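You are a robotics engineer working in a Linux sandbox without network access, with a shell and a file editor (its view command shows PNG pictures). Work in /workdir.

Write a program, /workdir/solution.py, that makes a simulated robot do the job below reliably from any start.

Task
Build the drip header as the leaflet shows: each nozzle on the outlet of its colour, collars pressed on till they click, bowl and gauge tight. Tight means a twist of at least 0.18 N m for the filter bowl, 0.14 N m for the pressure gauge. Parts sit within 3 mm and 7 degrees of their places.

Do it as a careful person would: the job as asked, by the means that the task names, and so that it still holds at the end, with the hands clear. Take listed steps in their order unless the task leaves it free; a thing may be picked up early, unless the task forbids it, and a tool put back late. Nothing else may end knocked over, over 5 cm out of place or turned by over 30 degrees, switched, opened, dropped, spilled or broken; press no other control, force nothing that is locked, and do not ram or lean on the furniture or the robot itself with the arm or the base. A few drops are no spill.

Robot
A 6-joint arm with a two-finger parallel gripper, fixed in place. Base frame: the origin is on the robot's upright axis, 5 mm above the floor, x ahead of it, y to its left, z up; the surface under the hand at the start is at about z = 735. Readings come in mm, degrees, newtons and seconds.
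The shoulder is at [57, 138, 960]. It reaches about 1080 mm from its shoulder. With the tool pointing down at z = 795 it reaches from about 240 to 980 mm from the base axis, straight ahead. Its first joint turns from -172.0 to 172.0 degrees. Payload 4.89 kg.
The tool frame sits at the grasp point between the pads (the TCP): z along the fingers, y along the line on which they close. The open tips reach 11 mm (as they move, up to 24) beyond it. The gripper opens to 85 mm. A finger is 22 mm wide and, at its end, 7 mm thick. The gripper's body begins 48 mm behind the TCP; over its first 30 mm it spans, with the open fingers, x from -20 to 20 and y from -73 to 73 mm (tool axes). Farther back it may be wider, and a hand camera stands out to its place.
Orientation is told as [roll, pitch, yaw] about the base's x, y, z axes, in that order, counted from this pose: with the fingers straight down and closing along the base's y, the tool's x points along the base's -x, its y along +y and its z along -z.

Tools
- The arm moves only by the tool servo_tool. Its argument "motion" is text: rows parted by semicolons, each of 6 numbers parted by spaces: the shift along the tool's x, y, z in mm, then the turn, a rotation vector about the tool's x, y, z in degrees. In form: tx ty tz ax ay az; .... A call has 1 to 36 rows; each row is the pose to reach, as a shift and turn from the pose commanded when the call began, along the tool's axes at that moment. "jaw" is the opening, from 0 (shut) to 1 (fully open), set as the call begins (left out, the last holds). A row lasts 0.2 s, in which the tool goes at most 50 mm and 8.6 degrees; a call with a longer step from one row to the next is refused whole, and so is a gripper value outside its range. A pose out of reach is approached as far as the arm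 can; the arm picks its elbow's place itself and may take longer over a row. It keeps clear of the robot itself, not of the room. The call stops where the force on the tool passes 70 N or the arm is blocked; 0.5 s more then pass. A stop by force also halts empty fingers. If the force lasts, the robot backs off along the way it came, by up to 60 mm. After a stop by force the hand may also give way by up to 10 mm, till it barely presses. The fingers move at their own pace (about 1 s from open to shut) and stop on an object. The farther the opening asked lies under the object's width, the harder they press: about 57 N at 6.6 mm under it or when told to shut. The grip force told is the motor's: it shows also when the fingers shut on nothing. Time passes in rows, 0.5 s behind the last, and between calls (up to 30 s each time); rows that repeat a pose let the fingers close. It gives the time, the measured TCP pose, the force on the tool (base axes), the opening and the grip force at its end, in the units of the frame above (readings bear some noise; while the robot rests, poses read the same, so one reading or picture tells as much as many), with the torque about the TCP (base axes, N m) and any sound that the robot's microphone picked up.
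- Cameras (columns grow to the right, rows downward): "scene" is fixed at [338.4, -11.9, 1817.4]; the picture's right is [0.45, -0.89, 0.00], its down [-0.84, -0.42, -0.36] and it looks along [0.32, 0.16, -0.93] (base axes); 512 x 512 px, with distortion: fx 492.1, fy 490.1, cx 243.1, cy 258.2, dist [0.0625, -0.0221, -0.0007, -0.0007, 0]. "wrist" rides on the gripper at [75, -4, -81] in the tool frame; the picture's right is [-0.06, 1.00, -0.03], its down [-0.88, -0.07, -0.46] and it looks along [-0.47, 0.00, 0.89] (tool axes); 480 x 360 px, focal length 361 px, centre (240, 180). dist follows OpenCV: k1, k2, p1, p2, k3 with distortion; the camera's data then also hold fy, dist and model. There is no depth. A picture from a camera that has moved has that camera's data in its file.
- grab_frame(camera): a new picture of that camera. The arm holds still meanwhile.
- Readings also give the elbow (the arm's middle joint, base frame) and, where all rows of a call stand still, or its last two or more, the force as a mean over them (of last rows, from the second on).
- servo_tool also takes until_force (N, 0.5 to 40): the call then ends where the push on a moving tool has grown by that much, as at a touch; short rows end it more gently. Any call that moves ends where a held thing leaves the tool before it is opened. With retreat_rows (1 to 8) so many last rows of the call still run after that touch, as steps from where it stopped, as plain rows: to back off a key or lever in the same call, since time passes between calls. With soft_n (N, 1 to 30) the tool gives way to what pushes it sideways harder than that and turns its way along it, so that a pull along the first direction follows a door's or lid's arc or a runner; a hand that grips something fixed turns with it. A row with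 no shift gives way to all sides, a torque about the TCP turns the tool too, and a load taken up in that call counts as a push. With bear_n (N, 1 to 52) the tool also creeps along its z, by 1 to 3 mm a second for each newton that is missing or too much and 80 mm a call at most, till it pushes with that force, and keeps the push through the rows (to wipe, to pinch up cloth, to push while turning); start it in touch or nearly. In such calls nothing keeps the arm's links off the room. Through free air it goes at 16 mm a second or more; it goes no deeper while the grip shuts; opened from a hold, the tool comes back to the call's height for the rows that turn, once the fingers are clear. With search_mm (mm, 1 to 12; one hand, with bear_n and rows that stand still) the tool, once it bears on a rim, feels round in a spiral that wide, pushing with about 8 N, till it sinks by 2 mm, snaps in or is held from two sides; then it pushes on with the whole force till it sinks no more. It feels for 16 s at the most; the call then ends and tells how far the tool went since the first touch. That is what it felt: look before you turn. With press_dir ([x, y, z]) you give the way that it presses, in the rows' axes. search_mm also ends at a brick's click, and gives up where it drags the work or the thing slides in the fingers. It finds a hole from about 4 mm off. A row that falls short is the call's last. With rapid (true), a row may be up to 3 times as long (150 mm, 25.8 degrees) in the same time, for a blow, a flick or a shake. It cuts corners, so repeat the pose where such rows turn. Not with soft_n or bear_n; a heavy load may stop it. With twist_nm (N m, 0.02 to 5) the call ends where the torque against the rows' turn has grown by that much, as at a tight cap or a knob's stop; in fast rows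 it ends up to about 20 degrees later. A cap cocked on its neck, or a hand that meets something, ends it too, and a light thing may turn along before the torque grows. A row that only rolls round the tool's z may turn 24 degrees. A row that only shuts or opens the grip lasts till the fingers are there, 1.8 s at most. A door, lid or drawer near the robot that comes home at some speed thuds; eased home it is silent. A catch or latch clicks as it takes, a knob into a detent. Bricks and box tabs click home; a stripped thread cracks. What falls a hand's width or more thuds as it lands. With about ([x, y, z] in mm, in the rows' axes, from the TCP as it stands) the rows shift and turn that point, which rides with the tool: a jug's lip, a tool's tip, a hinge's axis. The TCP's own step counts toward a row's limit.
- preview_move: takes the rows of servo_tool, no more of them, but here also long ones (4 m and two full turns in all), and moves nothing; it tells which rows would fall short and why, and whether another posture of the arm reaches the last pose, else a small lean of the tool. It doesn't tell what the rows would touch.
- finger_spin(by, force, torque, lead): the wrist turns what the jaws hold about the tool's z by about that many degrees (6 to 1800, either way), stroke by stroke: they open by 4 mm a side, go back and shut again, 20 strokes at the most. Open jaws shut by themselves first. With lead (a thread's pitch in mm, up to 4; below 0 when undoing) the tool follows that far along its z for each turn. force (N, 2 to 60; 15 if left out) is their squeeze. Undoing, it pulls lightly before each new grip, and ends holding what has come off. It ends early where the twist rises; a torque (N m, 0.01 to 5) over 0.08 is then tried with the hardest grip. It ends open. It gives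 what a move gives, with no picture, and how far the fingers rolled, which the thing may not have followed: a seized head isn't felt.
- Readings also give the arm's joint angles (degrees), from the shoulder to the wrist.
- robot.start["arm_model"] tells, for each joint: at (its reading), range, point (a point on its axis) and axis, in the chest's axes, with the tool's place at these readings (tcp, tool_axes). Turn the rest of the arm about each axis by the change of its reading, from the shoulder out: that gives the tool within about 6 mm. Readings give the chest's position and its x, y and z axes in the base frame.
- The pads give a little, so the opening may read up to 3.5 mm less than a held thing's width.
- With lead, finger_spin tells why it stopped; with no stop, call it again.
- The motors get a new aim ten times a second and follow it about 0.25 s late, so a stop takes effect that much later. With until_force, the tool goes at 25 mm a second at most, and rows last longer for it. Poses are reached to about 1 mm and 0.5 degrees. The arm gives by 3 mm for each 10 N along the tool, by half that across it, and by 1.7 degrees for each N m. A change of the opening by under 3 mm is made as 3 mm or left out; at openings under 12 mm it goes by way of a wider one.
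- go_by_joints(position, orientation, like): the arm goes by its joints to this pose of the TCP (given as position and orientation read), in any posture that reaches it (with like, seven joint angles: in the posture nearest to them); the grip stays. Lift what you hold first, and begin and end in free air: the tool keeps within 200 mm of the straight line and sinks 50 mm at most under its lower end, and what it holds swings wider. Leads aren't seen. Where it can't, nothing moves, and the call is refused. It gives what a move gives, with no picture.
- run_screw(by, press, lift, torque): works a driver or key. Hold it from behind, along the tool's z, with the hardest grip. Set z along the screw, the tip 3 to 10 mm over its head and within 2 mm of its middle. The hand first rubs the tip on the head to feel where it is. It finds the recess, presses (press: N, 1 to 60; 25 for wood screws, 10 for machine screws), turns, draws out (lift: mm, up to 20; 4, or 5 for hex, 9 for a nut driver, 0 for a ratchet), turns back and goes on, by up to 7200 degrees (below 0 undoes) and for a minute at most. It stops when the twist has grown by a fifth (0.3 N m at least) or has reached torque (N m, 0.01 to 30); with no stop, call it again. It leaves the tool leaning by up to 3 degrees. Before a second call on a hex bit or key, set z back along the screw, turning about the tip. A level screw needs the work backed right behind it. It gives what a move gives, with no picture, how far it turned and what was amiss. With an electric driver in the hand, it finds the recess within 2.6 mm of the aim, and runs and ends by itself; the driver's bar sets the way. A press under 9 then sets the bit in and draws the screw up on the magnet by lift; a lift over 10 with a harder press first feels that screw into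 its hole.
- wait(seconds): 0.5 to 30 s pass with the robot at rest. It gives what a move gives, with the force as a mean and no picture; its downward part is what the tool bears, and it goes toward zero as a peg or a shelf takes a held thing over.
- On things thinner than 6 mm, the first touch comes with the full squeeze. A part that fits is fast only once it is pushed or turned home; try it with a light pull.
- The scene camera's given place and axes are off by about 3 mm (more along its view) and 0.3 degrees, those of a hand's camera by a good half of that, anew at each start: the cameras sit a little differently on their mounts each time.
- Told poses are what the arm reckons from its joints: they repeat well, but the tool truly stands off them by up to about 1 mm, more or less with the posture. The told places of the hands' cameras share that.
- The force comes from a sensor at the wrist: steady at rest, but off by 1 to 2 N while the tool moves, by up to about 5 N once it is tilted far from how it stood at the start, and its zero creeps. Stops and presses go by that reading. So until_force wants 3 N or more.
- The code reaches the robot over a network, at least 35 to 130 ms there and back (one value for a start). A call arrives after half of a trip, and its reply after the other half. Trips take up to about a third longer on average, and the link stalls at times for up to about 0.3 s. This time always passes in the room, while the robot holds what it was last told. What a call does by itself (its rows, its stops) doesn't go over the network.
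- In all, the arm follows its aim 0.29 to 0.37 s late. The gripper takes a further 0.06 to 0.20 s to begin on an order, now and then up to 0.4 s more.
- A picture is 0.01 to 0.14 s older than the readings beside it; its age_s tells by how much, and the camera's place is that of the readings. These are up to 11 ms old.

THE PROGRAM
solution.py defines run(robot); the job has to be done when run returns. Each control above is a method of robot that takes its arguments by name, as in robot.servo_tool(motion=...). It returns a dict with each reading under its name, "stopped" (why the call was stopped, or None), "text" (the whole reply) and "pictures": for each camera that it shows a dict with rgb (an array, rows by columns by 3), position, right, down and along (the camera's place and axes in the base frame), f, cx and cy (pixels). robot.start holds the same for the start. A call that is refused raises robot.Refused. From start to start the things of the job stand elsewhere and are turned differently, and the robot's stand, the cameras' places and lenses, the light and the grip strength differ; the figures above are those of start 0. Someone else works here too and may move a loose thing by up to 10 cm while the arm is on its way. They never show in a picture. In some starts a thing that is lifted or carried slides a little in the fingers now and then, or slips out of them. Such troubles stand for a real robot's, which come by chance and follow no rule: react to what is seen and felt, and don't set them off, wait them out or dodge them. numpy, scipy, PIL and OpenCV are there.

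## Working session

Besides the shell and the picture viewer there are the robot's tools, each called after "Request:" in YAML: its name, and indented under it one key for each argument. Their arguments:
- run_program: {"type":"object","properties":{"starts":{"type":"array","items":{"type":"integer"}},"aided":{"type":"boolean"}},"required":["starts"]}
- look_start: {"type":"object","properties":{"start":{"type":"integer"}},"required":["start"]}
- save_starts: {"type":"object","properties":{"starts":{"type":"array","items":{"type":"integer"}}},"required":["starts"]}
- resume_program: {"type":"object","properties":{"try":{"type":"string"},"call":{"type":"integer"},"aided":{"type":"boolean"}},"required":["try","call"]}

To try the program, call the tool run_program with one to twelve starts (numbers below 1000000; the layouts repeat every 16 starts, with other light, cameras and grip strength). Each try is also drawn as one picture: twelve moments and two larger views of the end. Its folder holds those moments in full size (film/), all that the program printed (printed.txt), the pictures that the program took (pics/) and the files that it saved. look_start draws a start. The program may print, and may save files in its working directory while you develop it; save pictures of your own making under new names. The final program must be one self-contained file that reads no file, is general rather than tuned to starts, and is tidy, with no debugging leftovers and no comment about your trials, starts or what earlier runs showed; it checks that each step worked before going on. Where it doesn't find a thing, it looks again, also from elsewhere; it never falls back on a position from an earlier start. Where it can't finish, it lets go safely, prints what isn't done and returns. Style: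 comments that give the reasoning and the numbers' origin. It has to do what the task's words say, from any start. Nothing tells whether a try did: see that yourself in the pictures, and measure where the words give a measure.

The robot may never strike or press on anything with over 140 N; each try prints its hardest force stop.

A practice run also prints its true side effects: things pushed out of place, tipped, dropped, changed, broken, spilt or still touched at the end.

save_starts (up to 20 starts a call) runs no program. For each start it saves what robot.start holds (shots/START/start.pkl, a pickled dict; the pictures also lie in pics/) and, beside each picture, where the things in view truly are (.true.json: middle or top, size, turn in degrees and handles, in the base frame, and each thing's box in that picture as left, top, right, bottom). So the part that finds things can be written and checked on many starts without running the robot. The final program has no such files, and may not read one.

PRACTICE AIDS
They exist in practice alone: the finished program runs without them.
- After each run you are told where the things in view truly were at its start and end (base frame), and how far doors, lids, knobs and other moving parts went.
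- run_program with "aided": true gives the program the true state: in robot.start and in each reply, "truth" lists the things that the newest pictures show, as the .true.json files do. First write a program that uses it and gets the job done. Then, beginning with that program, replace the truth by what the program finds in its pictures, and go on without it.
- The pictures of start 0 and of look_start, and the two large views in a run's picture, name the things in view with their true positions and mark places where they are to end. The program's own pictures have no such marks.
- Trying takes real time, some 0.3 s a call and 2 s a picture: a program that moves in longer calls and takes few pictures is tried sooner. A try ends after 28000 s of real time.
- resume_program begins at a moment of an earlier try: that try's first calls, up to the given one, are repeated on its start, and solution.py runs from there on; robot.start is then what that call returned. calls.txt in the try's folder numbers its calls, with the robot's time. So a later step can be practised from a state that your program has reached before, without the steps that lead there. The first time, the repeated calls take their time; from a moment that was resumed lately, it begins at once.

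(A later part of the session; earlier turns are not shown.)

```bash
cd /workdir && ls && cat build.sh && wc -l src/*.py && cat src/a_head.py
```

```text
build.sh
data
dev.py
dv.py
e1.py
e10.py
e11.py
e2.py
e3.py
e4.py
e5.py
e6.py
e7.py
e8.py
e9.py
lib0.py
mont.py
pics
ringfit.py
runs
shots
show_truth.py
showrec.py
sol.py
solution.py
src
start0
t_collect.py
t_mech.py
t_pos.py
tab.py
v
cd /workdir; cat src/[a-z]_*.py > sol.py
src/d_world, e_find (find_header, calibrate, board_colour, find_board, find_leaflet, find_parts) work offline on all 11 sets (e10.py = test; survey ~18s, local look ~1.3s). Label text gives weak phantom strainers (0.35-0.4).
  163 src/a_head.py
  271 src/b_shapes.py
  235 src/c_vision.py
  137 src/d_world.py
  224 src/e_find.py
  133 src/f_arm.py
  174 src/g_plan.py
 1337 total
import functools
import itertools
import math
from collections import namedtuple

import cv2
import numpy as np
from scipy.spatial.transform import Rotation

EX, EY, EZ = np.eye(3)


class Trouble(Exception):
    """A step did not work out; the message says what was seen or felt."""


# --------------------------------------------------------------------------
# Geometry
# --------------------------------------------------------------------------

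def unit(v):
    return np.asarray(v, float) / (np.linalg.norm(v) + 1e-12)


def turn(axis, degrees):
    """Rotation matrix about an axis."""
    return cv2.Rodrigues(unit(axis) * math.radians(degrees))[0]


def turn_vector(degrees):
    """Rotation matrix of a rotation vector."""
    return cv2.Rodrigues(np.radians(np.asarray(degrees, float)))[0]


def cross(a, b):
    """np.cross for two plain vectors, without its overhead."""
    return np.array([a[1] * b[2] - a[2] * b[1], a[2] * b[0] - a[0] * b[2], a[0] * b[1] - a[1] * b[0]])


def angle(a, b):
    return math.degrees(math.acos(np.clip(unit(a) @ unit(b), -1, 1)))


def heading(degrees):
    """Level unit vector."""
    return np.array([math.cos(math.radians(degrees)), math.sin(math.radians(degrees)), 0.0])


def bearing(v):
    return math.degrees(math.atan2(v[1], v[0]))


def frame_about(z, x_hint=EX):
    """Right-handed frame with the given z and an x as near to the hint as can be."""
    z = unit(z)
    if abs(z @ unit(x_hint)) > 0.999:
        x_hint = EY if abs(z[1]) < 0.9 else EX
    y = unit(cross(z, x_hint))
    return np.column_stack([cross(y, z), y, z])


def swing(a, b):
    """The least rotation that takes direction a to direction b."""
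    axis = cross(a, b)
    return turn(axis if np.linalg.norm(axis) > 1e-9 else frame_about(a)[:, 0], angle(a, b))


class Pose:
    """A place p and a rotation R; `a * b` chains two poses, `a(points)` maps points."""

    def __init__(self, p=(0, 0, 0), R=np.eye(3)):
        self.p, self.R = np.array(p, float), np.array(R, float)

    def __call__(self, points):
        return np.asarray(points, float) @ self.R.T + self.p

    def __mul__(self, other):
        return Pose(self(other.p), self.R @ other.R)

    def inverse(self):
        return Pose(-self.R.T @ self.p, self.R.T)

    def local(self, points):
        return (np.asarray(points, float) - self.p) @ self.R

    def shifted(self, by):
        return Pose(self.p + by, self.R)

    def rotation_to(self, other):
        """Rotation vector in degrees, in this pose's axes."""
        return Rotation.from_matrix(self.R.T @ other.R).as_rotvec(degrees=True)

    def toward(self, other, share):
        return Pose(self.p + share * (other.p - self.p), self.R @ turn_vector(share * self.rotation_to(other)))

    @property
    def axis(self):
        return self.R[:, 2]


FINGERS_DOWN = np.diag([-1.0, 1.0, -1.0])


def told_pose(reply):
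    turned = Rotation.from_euler("xyz", reply["orientation"], degrees=True).as_matrix()
    return Pose(reply["position"], turned @ FINGERS_DOWN)


class Kinematics:
    """Closed-form inverse kinematics in the elbow-up posture that the arm starts in.

    Shoulder, elbow and first wrist joint are parallel, so the arm is a two-link
    chain in a vertical plane. The lengths are measured on robot.start["arm_model"].
    """

    TOOL_AT_ZERO = np.array([[-1.0, 0, 0], [0, 0, 1], [0, 1, 0]])  # tool axes with all joints at 0

    def __init__(self, start):
        model, joints = start["arm_model"], [0, 1, 3, 4, 5, 6]
        point, axis = np.array(model["point"])[joints], np.array(model["axis"])[joints]
        self.limits = np.array(model["range"])[joints]
        self.foot = point[0] + start["chest position"]
        tool_z = np.array(model["tool_axes"][2])
        self.upper = np.linalg.norm(cross(point[2] - point[1], axis[1]))
        self.fore = np.linalg.norm(cross(point[3] - point[2], axis[1]))
        self.side = (point[4] - point[0]) @ axis[1]
        self.wrist = abs((point[5] - point[4]) @ axis[4])
        self.hand = (np.array(model["tcp"]) - point[4]) @ tool_z

    def solve(self, pose, margin=4.0):
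        """Six joint angles and the arm's joint centres, or None out of reach."""
        centre = pose.p - self.hand * pose.axis
        x, y, z = centre - self.foot
        if math.hypot(x, y) < self.side + 60:
            return None
        q1 = math.atan2(y, x) - math.asin(self.side / math.hypot(x, y))
        ahead, left = np.array([math.cos(q1), math.sin(q1), 0]), np.array([-math.sin(q1), math.cos(q1), 0])
        M = np.array([ahead, left, EZ]) @ pose.R @ self.TOOL_AT_ZERO.T
        q5 = math.acos(max(-1.0, min(1.0, M[1, 1])))
        pitch, q6 = math.atan2(-M[0, 1], -M[2, 1]), math.atan2(-M[1, 0], M[1, 2])
        u = x * ahead[0] + y * ahead[1] - self.wrist * math.cos(pitch)
        v = z + self.wrist * math.sin(pitch)
        cos_elbow = (u * u + v * v - self.upper ** 2 - self.fore ** 2) / (2 * self.upper * self.fore)
        if abs(cos_elbow) > 1:
            return None
        q3 = math.acos(cos_elbow)
        q2 = math.atan2(u, v) - math.atan2(self.fore * math.sin(q3), self.upper + self.fore * cos_elbow)
        q = np.degrees([q1, q2, q3, q2 + q3 - pitch, q5, q6])
        # A nearly straight elbow or wrist is singular: small tool steps need large joint steps there.
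        if (q < self.limits[:, 0] + margin).any() or (q > self.limits[:, 1] - margin).any() \
                or q[2] < 4 * margin or not 5 * margin < q[4] < 180 - 5 * margin:
            return None
        elbow = self.foot + self.upper * (math.sin(q2) * ahead + math.cos(q2) * EZ)
        first = self.foot + u * ahead + v * EZ
        return q, np.array([elbow, first, first + self.side * left, centre])

    def forward(self, q):
        q1, q2, q3, q4, q5, q6 = q
        plane, pitch = turn(EZ, q1), turn(EY, q2 + q3 - q4)
        centre = turn(EY, q2)[:, 2] * self.upper + turn(EY, q2 + q3)[:, 2] * self.fore \
            + self.side * EY + self.wrist * pitch[:, 0]
        R = plane @ pitch @ turn(EX, -q5) @ turn(EY, q6) @ self.TOOL_AT_ZERO
        return Pose(self.foot + plane @ centre + self.hand * R[:, 2], R)
```

```bash
cd /workdir && cat src/b_shapes.py
```

```text
# --------------------------------------------------------------------------
# Shapes
#
# All sizes are in mm for a header that is 410 mm long, read off rectified
# close-up pictures. A kit is a few percent larger or smaller as a whole; that
# one scale is measured on the header.
# --------------------------------------------------------------------------

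class Shape:
    """A body of revolution about z.

    `profile` runs from the underside out, up the wall and in over the top. Each
    row is (radius, height, shows as an edge, material of the stretch that follows).
    `walls` are the straight stretches to grip it by, as (radius, from, to). `rests` are
    the tilts of the axis at which it can lie: on a face of its convex hull, or astride
    the board's rim. A reversible body is the same at both ends.
    """

    CELL = 0.25  # mm per cell of the cross-section that rays are tested against

    def __init__(self, profile, walls=(), rests=(), reversible=False):
        self.profile, self.walls, self.rests, self.reversible = profile, walls, rests, reversible
        rz = np.array([row[:2] for row in profile], float)
        self.radius, self.low, self.height = rz[:, 0].max(), rz[:, 1].min(), rz[:, 1].max()
        self.middle = (self.low + self.height) / 2
        self.span = math.hypot(self.radius, self.height - self.middle)
        self.rings = np.array([(r * math.cos(a), r * math.sin(a), z) for r, z in rz
                               for a in np.linspace(0, 2 * math.pi, 24, endpoint=False)])
        cells = np.round((rz - [0, self.low]) / self.CELL).astype(np.int32) + [0, 2]
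        section = np.zeros(tuple(cells.max(0)[::-1] + 3), np.uint8)
        cv2.fillPoly(section, [cells.astype(np.int32)], 1)
        self.girth = (section * np.arange(section.shape[1])).max(1) * self.CELL
        self.section = cv2.erode(section, np.ones((5, 5), np.uint8)) > 0  # a point doesn't hide itself
        self.skin, self.skin_normal, self.skin_material = self._sample_skin(3.0)
        self._outlines = {}

    def _stretches(self):
        for (r0, z0, _, material), (r1, z1, _, _) in zip(self.profile, self.profile[1:]):
            yield r0, z0, r1, z1, material, math.hypot(r1 - r0, z1 - z0)

    def _sample_skin(self, spacing):
        points, normals, materials = [], [], []
        for r0, z0, r1, z1, material, length in self._stretches():
            count = max(1, round(length / spacing))
            for share in (np.arange(count) + 0.5) / count:
                r, z = r0 + share * (r1 - r0), z0 + share * (z1 - z0)
                for a in np.linspace(0, 2 * math.pi, max(3, round(2 * math.pi * r / spacing)), endpoint=False):
                    points.append((r * math.cos(a), r * math.sin(a), z))
                    normals.append(np.array([(z1 - z0) * math.cos(a), (z1 - z0) * math.sin(a), r0 - r1]) / length)
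                    materials.append(material)
        return np.array(points), np.array(normals), np.array(materials)

    def depth(self, points):
        """How far points lie inside the outer wall."""
        z = points[:, 2]
        row = np.clip(((z - self.low) / self.CELL + 2.5).astype(int), 0, len(self.girth) - 1)
        return np.minimum(self.girth[row] - np.hypot(points[:, 0], points[:, 1]), np.minimum(z - self.low, self.height - z))

    def hides(self, points, eye, steps=40):
        """Which of the points are hidden from the eye by this body (all in its own frame)."""
        way = eye - points
        way /= np.linalg.norm(way, axis=1, keepdims=True)
        to_middle = self.middle * EZ - points
        nearest = (to_middle * way).sum(1)
        half = np.sqrt(np.maximum(self.span ** 2 - (to_middle ** 2).sum(1) + nearest ** 2, 0))
        near = np.flatnonzero((half > 0) & (nearest + half > 0))
        first, last = np.maximum(nearest - half, 0)[near], (nearest + half)[near]
        along = first[:, None] + (last - first)[:, None] * np.linspace(0, 1, steps)
        ray = points[near, None] + along[..., None] * way[near, None]
        rows = np.clip(((ray[..., 2] - self.low) / self.CELL + 2.5).astype(int), 0, self.section.shape[0] - 1)
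        cols = np.minimum((np.hypot(ray[..., 0], ray[..., 1]) / self.CELL + 0.5).astype(int), self.section.shape[1] - 1)
        hidden = np.zeros(len(points), bool)
        hidden[near] = self.section[rows, cols].any(1)
        return hidden

    def outline(self, polar, distance):
        """What an eye in the x-z plane sees: edge points, their tangents, skin points, their materials."""
        key = round(polar / 3), round(math.log(distance) * 8)
        if key not in self._outlines:
            polar, distance = math.radians(key[0] * 3), math.exp(key[1] / 8)
            eye = np.array([distance * math.sin(polar) + 1e-6, 0, self.middle + distance * math.cos(polar)])
            points, tangents = self._edges(eye)
            seen = ~self.hides(points, eye, 150)
            to_eye = eye - self.skin
            facing = (to_eye * self.skin_normal).sum(1) / np.linalg.norm(to_eye, axis=1) > 0.35
            skin = np.flatnonzero(facing & (self.skin_material != ""))
            skin = skin[~self.hides(self.skin[skin], eye, 100)]
            self._outlines[key] = points[seen], tangents[seen], self.skin[skin], self.skin_material[skin]
        return self._outlines[key]

    def _edges(self, eye, spacing=2.0):
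        points, tangents = [], []
        for r, z, shows, _ in self.profile:
            if shows:
                for a in np.linspace(0, 2 * math.pi, round(2 * math.pi * r / spacing), endpoint=False):
                    points.append((r * math.cos(a), r * math.sin(a), z))
                    tangents.append((-math.sin(a), math.cos(a), 0))
        for r0, z0, r1, z1, _, length in self._stretches():
            if z1 - z0 < 2:  # flat, or the wall of a bore: no silhouette
                continue
            count = max(1, round(length / spacing))
            for share in (np.arange(count) + 0.5) / count:
                r, z = r0 + share * (r1 - r0), z0 + share * (z1 - z0)
                c = (r + (r1 - r0) / (z1 - z0) * (eye[2] - z)) / eye[0]  # where the sight line grazes the cone
                for s in (-1, 1) if abs(c) < 1 else ():
                    s *= math.sqrt(1 - c * c)
                    points.append((r * c, r * s, z))
                    tangents.append(np.array([(r1 - r0) * c, (r1 - r0) * s, z1 - z0]) / length)
        return np.array(points, float).reshape(-1, 3), np.array(tangents, float).reshape(-1, 3)


class Body:
    """A shape somewhere: its underside's centre is at pose.p."""

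    def __init__(self, shape, pose, scale):
        self.shape, self.pose, self.scale = shape, pose, scale

    def at(self, height):
        """The point on the axis at this nominal height."""
        return self.pose.p + self.pose.axis * height * self.scale

    @property
    def centre(self):
        return self.at(self.shape.middle)

    @property
    def kind(self):
        return KIND_OF[self.shape]

    @property
    def span(self):
        return self.shape.span * self.scale

    @property
    def tilt(self):
        return angle(self.pose.axis, EZ)

    def placed(self, pose):
        return Body(self.shape, pose, self.scale)

    def moved(self, by):
        return self.placed(by * self.pose)

    def reversed(self):
        return self.placed(Pose(self.at(self.shape.height), self.pose.R @ turn(EY, 180)))

    def points(self):
        return self.pose(np.vstack([self.shape.skin, self.shape.rings]) * self.scale)

    def rims(self):
        return self.pose(self.shape.rings * self.scale)

    def overlaps(self, other):
        """Whether the two would take up the same room by more than the fits' error."""
        if np.linalg.norm(self.centre - other.centre) > self.span + other.span:
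            return False
        return any(a.shape.depth(a.pose.local([*b.points(), b.centre]) / a.scale).max() > 3
                   for a, b in ((self, other), (other, self)))

    def hides(self, points, eye):
        return self.shape.hides(self.pose.local(points) / self.scale, self.pose.local(eye) / self.scale)

    def outline(self, eye):
        to_eye = eye - self.centre
        R = frame_about(self.pose.axis, to_eye)
        edge, tangent, skin, material = self.shape.outline(angle(to_eye, self.pose.axis),
                                                           np.linalg.norm(to_eye) / self.scale)
        return edge @ R.T * self.scale + self.pose.p, tangent @ R.T, skin @ R.T * self.scale + self.pose.p, material


def nozzle_shape(colour):
    return Shape([(0, 12, 0, ""), (8.8, 12, 0, ""), (8.8, 0, 1, colour), (12.4, 0, 1, colour), (12.5, 10.3, 1, colour),
                  (9, 11, 0, colour), (8.9, 30.2, 1, colour), (7, 32, 0, colour), (4, 32, 0, colour),
                  (4, 35, 0, colour), (5, 35, 0, colour), (4.3, 41, 0, colour), (5, 41, 0, colour),
                  (3.3, 47.8, 1, ""), (0, 48, 0, "")],
                 walls=[(8.9, 11, 30), (12.5, 0, 10)], rests=(0, 100))


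RIM_TILT = 20  # of a collar that stands half on the board
COLOURS = ("red", "yellow", "blue", "green")  # the outlets' order from the inlet, as on the leaflet

SHAPES = {
    "cartridge": Shape([(6.4, 0.8, 1, ""), (7.4, 0, 0, "orange"), (13, 0.5, 1, "orange"), (13, 59.5, 1, "orange"),
                        (7.4, 60, 0, ""), (6.4, 59.2, 1, ""), (6.4, 0.8, 0, "")],
                       walls=[(13, 1, 59)], rests=(0, 90), reversible=True),
    "bowl": Shape([(0, 75, 0, ""), (18, 75, 0, ""), (18, 18, 0, ""), (22.5, 18, 0, "black"), (22.5, 0, 1, "black"),
                   (27.1, 0, 1, "black"), (27.2, 17.8, 1, "black"), (20.1, 18, 0, "grey"), (20.1, 75, 0, "black"),
                   (20.3, 75, 0, "black"), (20.3, 80, 1, "black"), (0, 80, 0, "")],
                  walls=[(20.1, 19, 80), (27.2, 0, 18)], rests=(0, 90, 97, 104, 180)),
    "gauge": Shape([(0, 9, 0, ""), (5, 9, 0, ""), (5, 0, 0, "brass"), (10.5, 0, 1, "brass"), (10.5, 12, 0, ""),
                    (21, 12.3, 1, ""), (21, 27.5, 0, ""), (19.3, 29.2, 1, "white"), (0, 29.2, 0, "")],
                   walls=[(20.8, 12, 28)], rests=(0, 52, 90, 180)),
    "strainer": Shape([(0, 0, 0, "white"), (8.3, 1.3, 1, "white"), (8.2, 4.9, 1, ""), (8.2, 25.1, 1, "white"),
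                       (8.3, 28.7, 1, "white"), (0, 30, 0, "")],
                      walls=[(8.25, 1, 29)], rests=(0, 90), reversible=True),
    "collar": Shape([(9.4, 21, 0, ""), (13.2, 21, 0, ""), (13.2, 0, 1, "grey"), (16.6, 0.4, 1, "grey"),
                     (16.5, 24.8, 1, "grey"), (9.4, 25, 1, "black"), (9.4, 21, 0, "")],
                    walls=[(16.8, 1, 24)], rests=(0, RIM_TILT, 90, 180)),
    **{colour + " nozzle": nozzle_shape(colour) for colour in COLOURS},
}
KIT = {kind: 4 if kind in ("strainer", "collar") else 1 for kind in SHAPES}
KIND_OF = {shape: kind for kind, shape in SHAPES.items()}

# The header, in its own frame: x from the inlet to the outlets, y away from the coloured dots,
# z = 0 on the board.
FILTER_X, GAUGE_X = -147.0, -74.7
OUTLET_X = dict(zip(COLOURS, (-11.5, 45.8, 103.1, 160.4)))
PLATE_TOP, DOT_Y = 10.2, -27.0
OUTLET_TOP, FILTER_TOP, SPIGOT_TOP, BOSS_TOP, STUD_TOP = 65.5, 59.0, 84.5, 51.4, 60.5

HEADER_PIECES = {
    "filter head": (Pose((FILTER_X, 0, 0)), Shape([
        (0, 40, 0, ""), (22, 40, 0, "black"), (22, FILTER_TOP, 1, "black"), (5.7, FILTER_TOP, 0, "black"),
        (5.7, SPIGOT_TOP - 1, 1, ""), (0, SPIGOT_TOP, 0, "")])),
    "gauge boss": (Pose((GAUGE_X, 0, 0)), Shape([
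        (0, 40, 0, ""), (9.8, 40, 0, "black"), (9.8, BOSS_TOP, 1, "black"), (4.7, BOSS_TOP, 0, "brass"),
        (4.7, STUD_TOP - 0.5, 0, "brass"), (0, STUD_TOP, 0, "")])),
    "pipe": (Pose((0, 0, 27.2), turn(EY, 90)), Shape([
        (0, -184, 0, ""), (12.8, -184, 0, "black"), (12.8, 196, 0, ""), (0, 196, 0, "")])),
    **{colour + " outlet": (Pose((x, 0, 0)), Shape([
        (0, 41.9, 0, ""), (12.8, 41.9, 1, colour), (12.6, 56.7, 1, "black"),
        (12.4, OUTLET_TOP, 1, "black"), (8.8, OUTLET_TOP, 1, ""), (8.8, 44, 0, ""), (0, 44, 0, "")]))
       for colour, x in OUTLET_X.items()},
    **{colour + " dot": (Pose((x, DOT_Y, 0)), Shape([(8.9, PLATE_TOP, 1, colour), (0, PLATE_TOP, 0, "")]))
       for colour, x in OUTLET_X.items()},
}


def header_bodies(pose, scale):
    return {name: Body(shape, pose * Pose(offset.p * scale, offset.R), scale)
            for name, (offset, shape) in HEADER_PIECES.items()}


# --------------------------------------------------------------------------
# The hand's shape
# --------------------------------------------------------------------------

FULL_GAP = 85.0


def tip_reach(gap):
    """How far the fingertips lie beyond the TCP: they swing on 57.5 mm links, 11 mm open and 24 mm shut."""
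    return math.sqrt(57.5 ** 2 - (min(gap, FULL_GAP) / 2 - 5.7) ** 2) - 33.0


def hand_boxes(gap, padded=False):
    """The hand as boxes (low corner, high corner) in the tool frame; the first four are the fingers' ends.

    Fingers may pass close to things; padding keeps the bulkier and less well known rest farther off.
    """
    y, tip = gap / 2, tip_reach(gap)
    fingers = [((-11, y, tip - 18), (11, y + 7.5, tip)),
               ((-11, y, tip - 36), (11, y + 12, tip - 18)),
               ((-14, y + 2, tip - 45), (14, y + 24, tip - 36)),
               ((-20, y - 8, -62), (20, y + 34, tip - 43))]
    boxes = [box for (x0, y0, z0), (x1, y1, z1) in fingers
             for box in (((x0, y0, z0), (x1, y1, z1)), ((x0, -y1, z0), (x1, -y0, z1)))]
    boxes += [((-20, -30, -62), (20, 30, -48)),     # palm
              ((-20, -73, -95), (20, 73, -58)),     # knuckles
              ((-42, -42, -200), (42, 42, -80)),    # motor housing and sensor
              ((-62, -22, -140), (-30, 22, -92)),   # connector box
              ((30, -20, -118), (100, 20, -68))]    # camera and its bracket
    padding = np.array([0] * 4 + [2] * 4 + [5] * 5) * padded
    return np.array(boxes, float) + padding[:, None, None] * [[-1], [1]]


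def box_corners(boxes):
    pick = np.array(list(itertools.product((0, 1), repeat=3)))
    return boxes[:, pick, np.arange(3)]
```

```bash
cd /workdir && cat src/c_vision.py src/d_world.py
```

```text
# --------------------------------------------------------------------------
# Pictures, and fitting shapes to their edges
# --------------------------------------------------------------------------

def camera_pose(picture):
    axes = np.column_stack([picture["right"], picture["down"], picture["along"]])
    return Pose(picture["position"], Rotation.from_matrix(axes).as_matrix())


def ramp(x, zero, one):
    return np.clip((x - zero) / (one - zero), 0, 1)


# Hue, its tolerance (degrees) and least saturation, once the grey board is made neutral.
# Wood has the warm hues too, but stays under a saturation of 0.45.
TINTS = {"red": (3, 11, 0.50), "orange": (23, 9, 0.55), "yellow": (42, 9, 0.53), "brass": (37, 13, 0.50),
         "green": (122, 38, 0.20), "blue": (221, 22, 0.28)}


class View:
    """A wrist picture with its camera's place; `grey` is the colour that the board has in this light."""

    def __init__(self, picture, mount, gap, correction=Pose(), grey=140.0):
        self.grey = np.float32(grey)
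        self.told = camera_pose(picture)
        self.camera = self.told * correction
        self.f = picture["f"]
        self.middle = np.array([picture["cx"], picture["cy"]]) - 0.5  # array index of the optical axis
        self.rgb = cv2.GaussianBlur(picture["rgb"].astype(np.float32), (0, 0), 0.7)
        self.free = np.zeros(self.rgb.shape[:2], np.uint8)  # 1 where the fingers aren't in the way
        self.free[2:-2, 2:-2] = 1
        for corners in box_corners(hand_boxes(gap)[:8]):
            seen = (mount * correction).local(corners)
            seen[:, 2] = np.maximum(seen[:, 2], 5)
            hull = cv2.convexHull(np.round(self.f * seen[:, :2] / seen[:, 2:] + self.middle).astype(np.int32))
            cv2.fillConvexPoly(self.free, hull, 0)
            cv2.polylines(self.free, [hull], True, 0, 9)
        self.maps = {}

    @property
    def eye(self):
        return self.camera.p

    def project(self, points, camera=None):
        seen = (camera or self.camera).local(points)
        return self.f * seen[..., :2] / np.maximum(seen[..., 2:], 1.0) + self.middle

    def on_level(self, pixels, z):
        """Where the sight lines of these pixels meet a level plane."""
        flat = (np.asarray(pixels, float) - self.middle) / self.f
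        way = np.concatenate([flat, np.ones(flat.shape[:-1] + (1,))], -1) @ self.camera.R.T
        return self.eye + way * (z - self.eye[2]) / np.minimum(way[..., 2:], -1e-3)

    def read(self, image, pixels):
        """Nearest-pixel values; beyond the picture, those of its border."""
        cols = np.clip((pixels[..., 0] + 0.5).astype(int), 0, image.shape[1] - 1)
        rows = np.clip((pixels[..., 1] + 0.5).astype(int), 0, image.shape[0] - 1)
        return image[rows, cols]

    def shows(self, points):
        return self.read(self.free, self.project(points)) > 0

    def normals(self, points, tangents):
        """Pixels of edge points and the edge's normal there."""
        pixels = self.project(points)
        along = self.project(points + 0.1 * tangents) - pixels
        along /= np.linalg.norm(along, axis=1, keepdims=True) + 1e-9
        return pixels, along[:, ::-1] * [1, -1]

    def material(self, name):
        """How much each pixel looks like this material, from 0 to 1."""
        if name not in self.maps:
            hue, saturation, value = cv2.split(cv2.cvtColor(self.rgb / self.grey, cv2.COLOR_RGB2HSV))
            if name in TINTS:
                middle, tolerance, least = TINTS[name]
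                off = np.abs((hue - middle + 180) % 360 - 180)
                match = ramp(off, 1.4 * tolerance, 0.7 * tolerance) * ramp(saturation, least - 0.06, least + 0.06)
            else:
                match = ramp(saturation, 0.27, 0.17) * {"white": ramp(value, 0.85, 1.25), "grey": 1,
                                                        "black": ramp(value, 0.85, 0.6)}[name]
            self.maps[name] = match * self.free
        return self.maps[name]

    def clutter(self, blur):
        """Density of edges that run in several directions: high on parts, low on grain and straight rims."""
        if ("clutter", blur) not in self.maps:
            strength = cv2.GaussianBlur(np.linalg.norm(self.edges(0), axis=2), (0, 0), blur)
            self.maps["clutter", blur] = strength - np.linalg.norm(self.edges(blur), axis=2)
        return self.maps["clutter", blur]

    def edges(self, blur):
        """Edge direction (as a doubled angle) times a strength that saturates at 1.

        Saturation makes a faint grey-on-grey rim count as much as a bright one, while soft
        shadows (some 3 grey levels per pixel) and the picture's grain count for little.
        """
        if ("edges", blur) not in self.maps:
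            if blur:
                field = cv2.GaussianBlur(self.edges(0), (0, 0), blur)
            else:
                gx, gy = (cv2.Sobel(self.rgb, cv2.CV_32F, *order, scale=1 / 8) for order in ((1, 0), (0, 1)))
                xx, xy, yy = (gx * gx).mean(2), (gx * gy).mean(2), (gy * gy).mean(2)
                faint = 3.0 ** 2 + 7 * np.median(xx + yy)
                field = np.dstack([xx - yy, 2 * xy]) * (self.free / (xx + yy + faint))[..., None]
            self.maps["edges", blur] = field
        return self.maps["edges", blur]

    def snap(self, pixels, normals, reach):
        """Offset along each normal to the strongest edge within reach (pixels), and that edge's weight."""
        steps = np.arange(-math.ceil(reach) - 1, math.ceil(reach) + 1.1, 0.5)
        sideways = normals[:, None, ::-1] * [1, -1]
        line = pixels[:, None] + steps[:, None] * normals[:, None]
        strip = sum(cv2.remap(self.rgb, (line + k * sideways).astype(np.float32), None, cv2.INTER_LINEAR,
                              borderMode=cv2.BORDER_REPLICATE) for k in (-1, 0, 1)) / 3
        slope = np.sqrt(((strip[:, 2:] - strip[:, :-2]) ** 2).mean(2))
        left, mid, right, steps = slope[:, :-2], slope[:, 1:-1], slope[:, 2:], steps[2:-2]
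        merit = ((mid >= left) & (mid > right)) * np.sqrt(mid) * np.exp(-(steps / reach) ** 2)
        pick = np.arange(len(pixels)), merit.argmax(1)
        bend = np.minimum(left[pick] - 2 * mid[pick] + right[pick], -1e-6)
        offset = steps[pick[1]] + np.clip(0.25 * (left[pick] - right[pick]) / bend, -0.25, 0.25)
        return offset, (merit[pick] > 0) * mid[pick] ** 2 / (mid[pick] ** 2 + 6.0 ** 2)


def in_sight(view, points, body, others):
    """Which of the body's points are neither out of the picture nor behind another body."""
    keep = view.shows(points)
    way = unit(view.eye - body.centre)
    for other in others:
        aside = np.linalg.norm(cross(other.centre - body.centre, way))
        if other is not body and keep.any() and aside < 1.3 * (body.span + other.span):
            keep[keep] = ~other.hides(points[keep], view.eye)
    return keep


def visible_edges(view, body, others=()):
    points, tangents = body.outline(view.eye)[:2]
    keep = in_sight(view, points, body, others)
    return points[keep], tangents[keep]


def fit_edges(model, start, spread, views, reaches, others=()):
    """Adjusts parameters until the model's edges lie on the pictures' edges.

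    model(parameters) gives (bodies, cameras): the bodies to fit and a camera pose for each
    view. `spread` is how far each parameter may be expected from `start`; `reaches` lists
    the search width in mm for each round.
    """
    start, spread = np.array(start, float), np.array(spread, float)
    x = np.zeros(len(start))  # in units of the spread
    for reach in reaches:
        bodies, cameras = model(start + x * spread)
        nudged = [model(start + (x + 1e-3 * step) * spread) for step in np.eye(len(x))]
        rows, misses, weights, widths = [], [], [], []
        for i, (view, camera) in enumerate(zip(views, cameras)):
            view.camera = camera
            for j, body in enumerate(bodies):
                points, tangents = visible_edges(view, body, [*bodies, *others])
                if len(points) < 4:
                    continue
                pixels, normals = view.normals(points, tangents)
                width = max(1.5, reach * view.f / np.linalg.norm(body.centre - view.eye))
                miss, weight = view.snap(pixels, normals, width)
                own = body.pose.local(points) / body.scale
                rows.append(np.column_stack([
                    ((view.project(moved[j].pose(own * moved[j].scale), eyes[i]) - pixels) * normals).sum(1) / 1e-3
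                    for moved, eyes in nudged]))
                misses.append(miss)
                weights.append(weight)
                widths.append(np.full(len(miss), 0.35 * width))
        if not rows:
            break
        J, miss, weight, width = np.vstack(rows), *map(np.concatenate, (misses, weights, widths))
        step = np.zeros(len(x))
        for loosen in (3.0, 1.5, 1.0):  # Cauchy weights, so that wrong edges fade out
            w = weight / (1 + ((miss - J @ step) / (loosen * width)) ** 2)
            step = np.linalg.solve(J.T @ (w[:, None] * J) + np.eye(len(x)), J.T @ (w * miss) - x)
        x += step
    result = start + x * spread
    for view, camera in zip(views, model(result)[1]):
        view.camera = camera
    return result


def fit_body(body, views, reaches=(3, 2, 1.2, 0.8), shift=6.0, lean=10.0, others=()):
    """The body moved and tilted onto its edges.

    `shift` (mm) and `lean` (degrees) say how sure the guess is, as one number or one for each of the body's axes.
    """
    centre, R = body.centre, body.pose.R

    def model(x):
        turned = R @ turn_vector((x[3], x[4], 0))
        pose = Pose(centre + R @ x[:3] - turned[:, 2] * body.shape.middle * body.scale, turned)
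        return [body.placed(pose)], [view.camera for view in views]

    spread = [*np.broadcast_to(shift, 3), *np.broadcast_to(lean, 2)]
    return model(fit_edges(model, np.zeros(5), spread, views, reaches, others))[0][0]


def doubled(normals):
    return np.column_stack([normals[:, 0] ** 2 - normals[:, 1] ** 2, 2 * normals[:, 0] * normals[:, 1]])


def edge_agreement(body, views, others=()):
    """Match of the body's outline with the pictures' edges (1 is perfect, 0 chance), and its length.

    A few parallel lines fit half of any outline, so the stretches that run across the
    best matching direction are averaged apart, and both groups have to match.
    """
    total, count = np.zeros(2), np.zeros(2)
    for view in views:
        points, tangents = visible_edges(view, body, others)
        if len(points):
            pixels, normals = view.normals(points, tangents)
            direction = doubled(normals)
            match = (view.read(view.edges(0), pixels) * direction).sum(1)
            across = (direction @ (match @ direction) < 0).astype(int)
            total += np.bincount(across, match, 2)
            count += np.bincount(across, minlength=2)
    return math.sqrt(np.maximum(total / (count + 5), 0).prod()), count.sum() / len(views)


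def colour_agreement(body, views, others=()):
    """How well the body's materials show; the worst one counts, unless hardly any of it is in sight."""
    matches = {}
    for view in views:
        skin, material = body.outline(view.eye)[2:]
        keep = in_sight(view, skin, body, others)
        for name in set(material[keep]):
            pixels = view.project(skin[keep & (material == name)])
            matches.setdefault(name, []).extend(view.read(view.material(name), pixels))
    total = sum(map(len, matches.values()))
    return min((np.mean(match) for match in matches.values() if len(match) > 0.08 * total), default=0.0)


# --------------------------------------------------------------------------
# What the arm has to keep clear of
# --------------------------------------------------------------------------

BOARD_THICKNESS = 8.5
TABLE_HALF_LENGTH = 600.0  # from the header's middle; a taller bench with jars stands beyond the inlet end
LEAFLET_WIDTH, LEAFLET_HEIGHT, LEAFLET_LEAN = 420.0, 297.0, 27.0  # an A3 sheet on a stand


def lattice(*ranges, step):
    axes = [np.linspace(low, high, int(math.ceil((high - low) / step)) + 1) for low, high in ranges]
    return np.stack(np.meshgrid(*axes), -1).reshape(-1, len(axes))


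def box_distances(boxes, points):
    """Signed distance of each point (columns) from each box (rows)."""
    outside = np.maximum(boxes[:, None, 0] - points, points - boxes[:, None, 1])
    return np.linalg.norm(np.maximum(outside, 0), axis=2) + np.minimum(outside.max(2), 0)


class World:
    """The table top, the board, the header, the leaflet and the parts."""

    def __init__(self, header, scale):
        self.frame = header   # where the header was found; board and table lie square with that
        self.header = header  # where it is now: it stands loose on the board
        self.scale = scale
        self.pieces = header_bodies(header, scale)
        self.board = None     # (least x, least y), (greatest x, greatest y) in the frame
        self.leaflet = None   # pose of the middle of the sheet's lower edge, x along that edge
        self.loose = []       # parts lying about
        self.fitted = []      # parts on the header

    def move_header(self, pose):
        self.fitted = [body.moved(pose * self.header.inverse()) for body in self.fitted]
        self.header, self.pieces = pose, header_bodies(pose, self.scale)

    def on_header(self, x, z):
        return self.header(np.array([x, 0, z]) * self.scale)

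    @property
    def assembly(self):
        return [*self.pieces.values(), *self.fitted]

    @property
    def board_z(self):
        return self.frame.p[2]

    def over_board(self, points):
        """How far points lie inside the board's rim, seen from above."""
        flat = self.frame.local(points)[..., :2]
        return np.minimum(flat - self.board[0], self.board[1] - flat).min(-1)

    def over_plate(self, points):
        return (np.abs(self.header.local(points)[..., :2] / self.scale - [5, 0]) < [201, 41]).all(-1)

    def floor(self, points):
        """Height of what lies beneath: table, board or the header's plate."""
        return self.board_z + np.where(self.over_plate(points), PLATE_TOP * self.scale,
                                       -BOARD_THICKNESS * (self.over_board(points) < 0))

    def likelihood(self, body):
        """1 for a pose in which the part can rest by itself; less if it floats, sinks in or leans on nothing."""
        rims = body.rims()
        floor = self.floor(rims)
        natural = np.ptp(floor) > 0 or any(abs(body.tilt - tilt) < 6 for tilt in body.shape.rests if tilt != RIM_TILT)
        return (1.0 if natural else 0.7) * (1.0 if abs((rims[:, 2] - floor).min()) < 3 else 0.7)

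    def spots(self, step):
        """Places all over the table where a part could rest; at the board's rim, on both levels."""
        spots = self.frame(lattice((15 - TABLE_HALF_LENGTH, TABLE_HALF_LENGTH - 15), (-290, 330), (0, 0), step=step))
        x, y, _ = self.leaflet.local(spots).T
        under_pipe = self.over_plate(spots) & (np.abs(self.header.local(spots)[:, 1]) < 20 * self.scale)
        spots = spots[((np.abs(x) > LEAFLET_WIDTH / 2) | (y < -4)) & ~under_pipe]
        inside, plate = self.over_board(spots), self.over_plate(spots)
        return np.vstack([spots[plate] + EZ * PLATE_TOP * self.scale, spots[~plate & (inside > -4)],
                          spots[inside < 8] - EZ * BOARD_THICKNESS])

    def furniture(self):
        """Surface points of all that has no Shape."""
        (x0, y0), (x1, y1) = self.board
        rim = [lattice(xs, ys, (0, 0), step=4)
               for xs, ys in (((x0, x1), (y0, y0)), ((x0, x1), (y1, y1)), ((x0, x0), (y0, y1)), ((x1, x1), (y0, y1)))]
        bench = lattice((-TABLE_HALF_LENGTH - 5,) * 2, (-400, 500), (0, 100), step=12)
        jars = lattice((-TABLE_HALF_LENGTH - 35,) * 2, (-400, 500), (100, 380), step=15)
        plate = lattice((-196, 206), (-41, 41), (PLATE_TOP, PLATE_TOP), step=5)
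        inlet = lattice((-207, -183), (-17, 17), (12, 44), step=5)
        filter_foot = lattice((FILTER_X - 22, FILTER_X + 22), (-22, 22), (10, 40), step=7)
        across = -LEAFLET_WIDTH / 2 - 8, LEAFLET_WIDTH / 2 + 8  # 8 mm more, for the error of its place
        sheet = lattice(across, (0, LEAFLET_HEIGHT + 8), (8, 8), step=12) @ turn(EX, 90 - LEAFLET_LEAN).T
        stand = lattice(across, (0, 200), (10, 10), step=12)
        return [self.frame(np.vstack([*rim, bench, jars])), self.leaflet(np.vstack([sheet, stand])),
                self.header(np.vstack([plate, inlet, filter_foot]) * self.scale)]


class Obstacles:
    """Surface points of everything but the named parts, bundled so that far bundles can be skipped."""

    def __init__(self, world, kinematics, without=()):
        self.world, self.kinematics = world, kinematics
        bodies = [body for body in world.loose + world.assembly if body not in without]
        points = np.vstack(world.furniture() + [body.points() for body in bodies])
        cells = np.floor(points / 36).astype(np.int64) @ [1, 1000, 1000000]
        order = np.argsort(cells)
        self.bundles = np.split(points[order], np.flatnonzero(np.diff(cells[order])) + 1)
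        self.centres = np.array([(b.min(0) + b.max(0)) / 2 for b in self.bundles])
        self.radii = np.array([np.linalg.norm(b - c, axis=1).max() for b, c in zip(self.bundles, self.centres)])

    def hand_clearance(self, pose, boxes, enough):
        """Least distance of the boxes from the room; counted only up to `enough`."""
        corners = pose(box_corners(boxes).reshape(-1, 3))
        least = min(enough, (corners[:, 2] - self.world.floor(corners)).min())
        if least < -15:
            return least
        near = np.flatnonzero(np.linalg.norm(self.centres - pose(-70 * EZ), axis=1) < 230)
        close = box_distances(boxes, pose.local(self.centres[near])) - self.radii[near] < least
        if close.any():
            points = np.vstack([self.bundles[i] for i in near[close.any(0)]])
            least = min(least, box_distances(boxes[close.any(1)], pose.local(points)).min())
        return least

    def arm_clearance(self, joints):
        """Least distance of forearm and wrist from the room; their housings fit in 65 mm round the joints."""
        elbow, first, second, centre = joints
        spine = np.array([elbow + share * (first - elbow) for share in (0.5, 0.7, 0.85, 1)] +
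                         [(first + second) / 2, second, (second + centre) / 2, centre])
        apart = np.linalg.norm(spine[:, None] - self.centres, axis=2) - self.radii
        return min(apart.min(), spine[:, 2].min() - self.world.board_z - 10) - 65

    def clearance(self, pose, boxes, enough, margin=4.0):
        """Least distance of the robot from the room, or -inf out of reach."""
        solved = self.kinematics.solve(pose, margin)
        if solved is None:
            return -math.inf
        return self.hand_clearance(pose, boxes, min(enough, self.arm_clearance(solved[1])))
```

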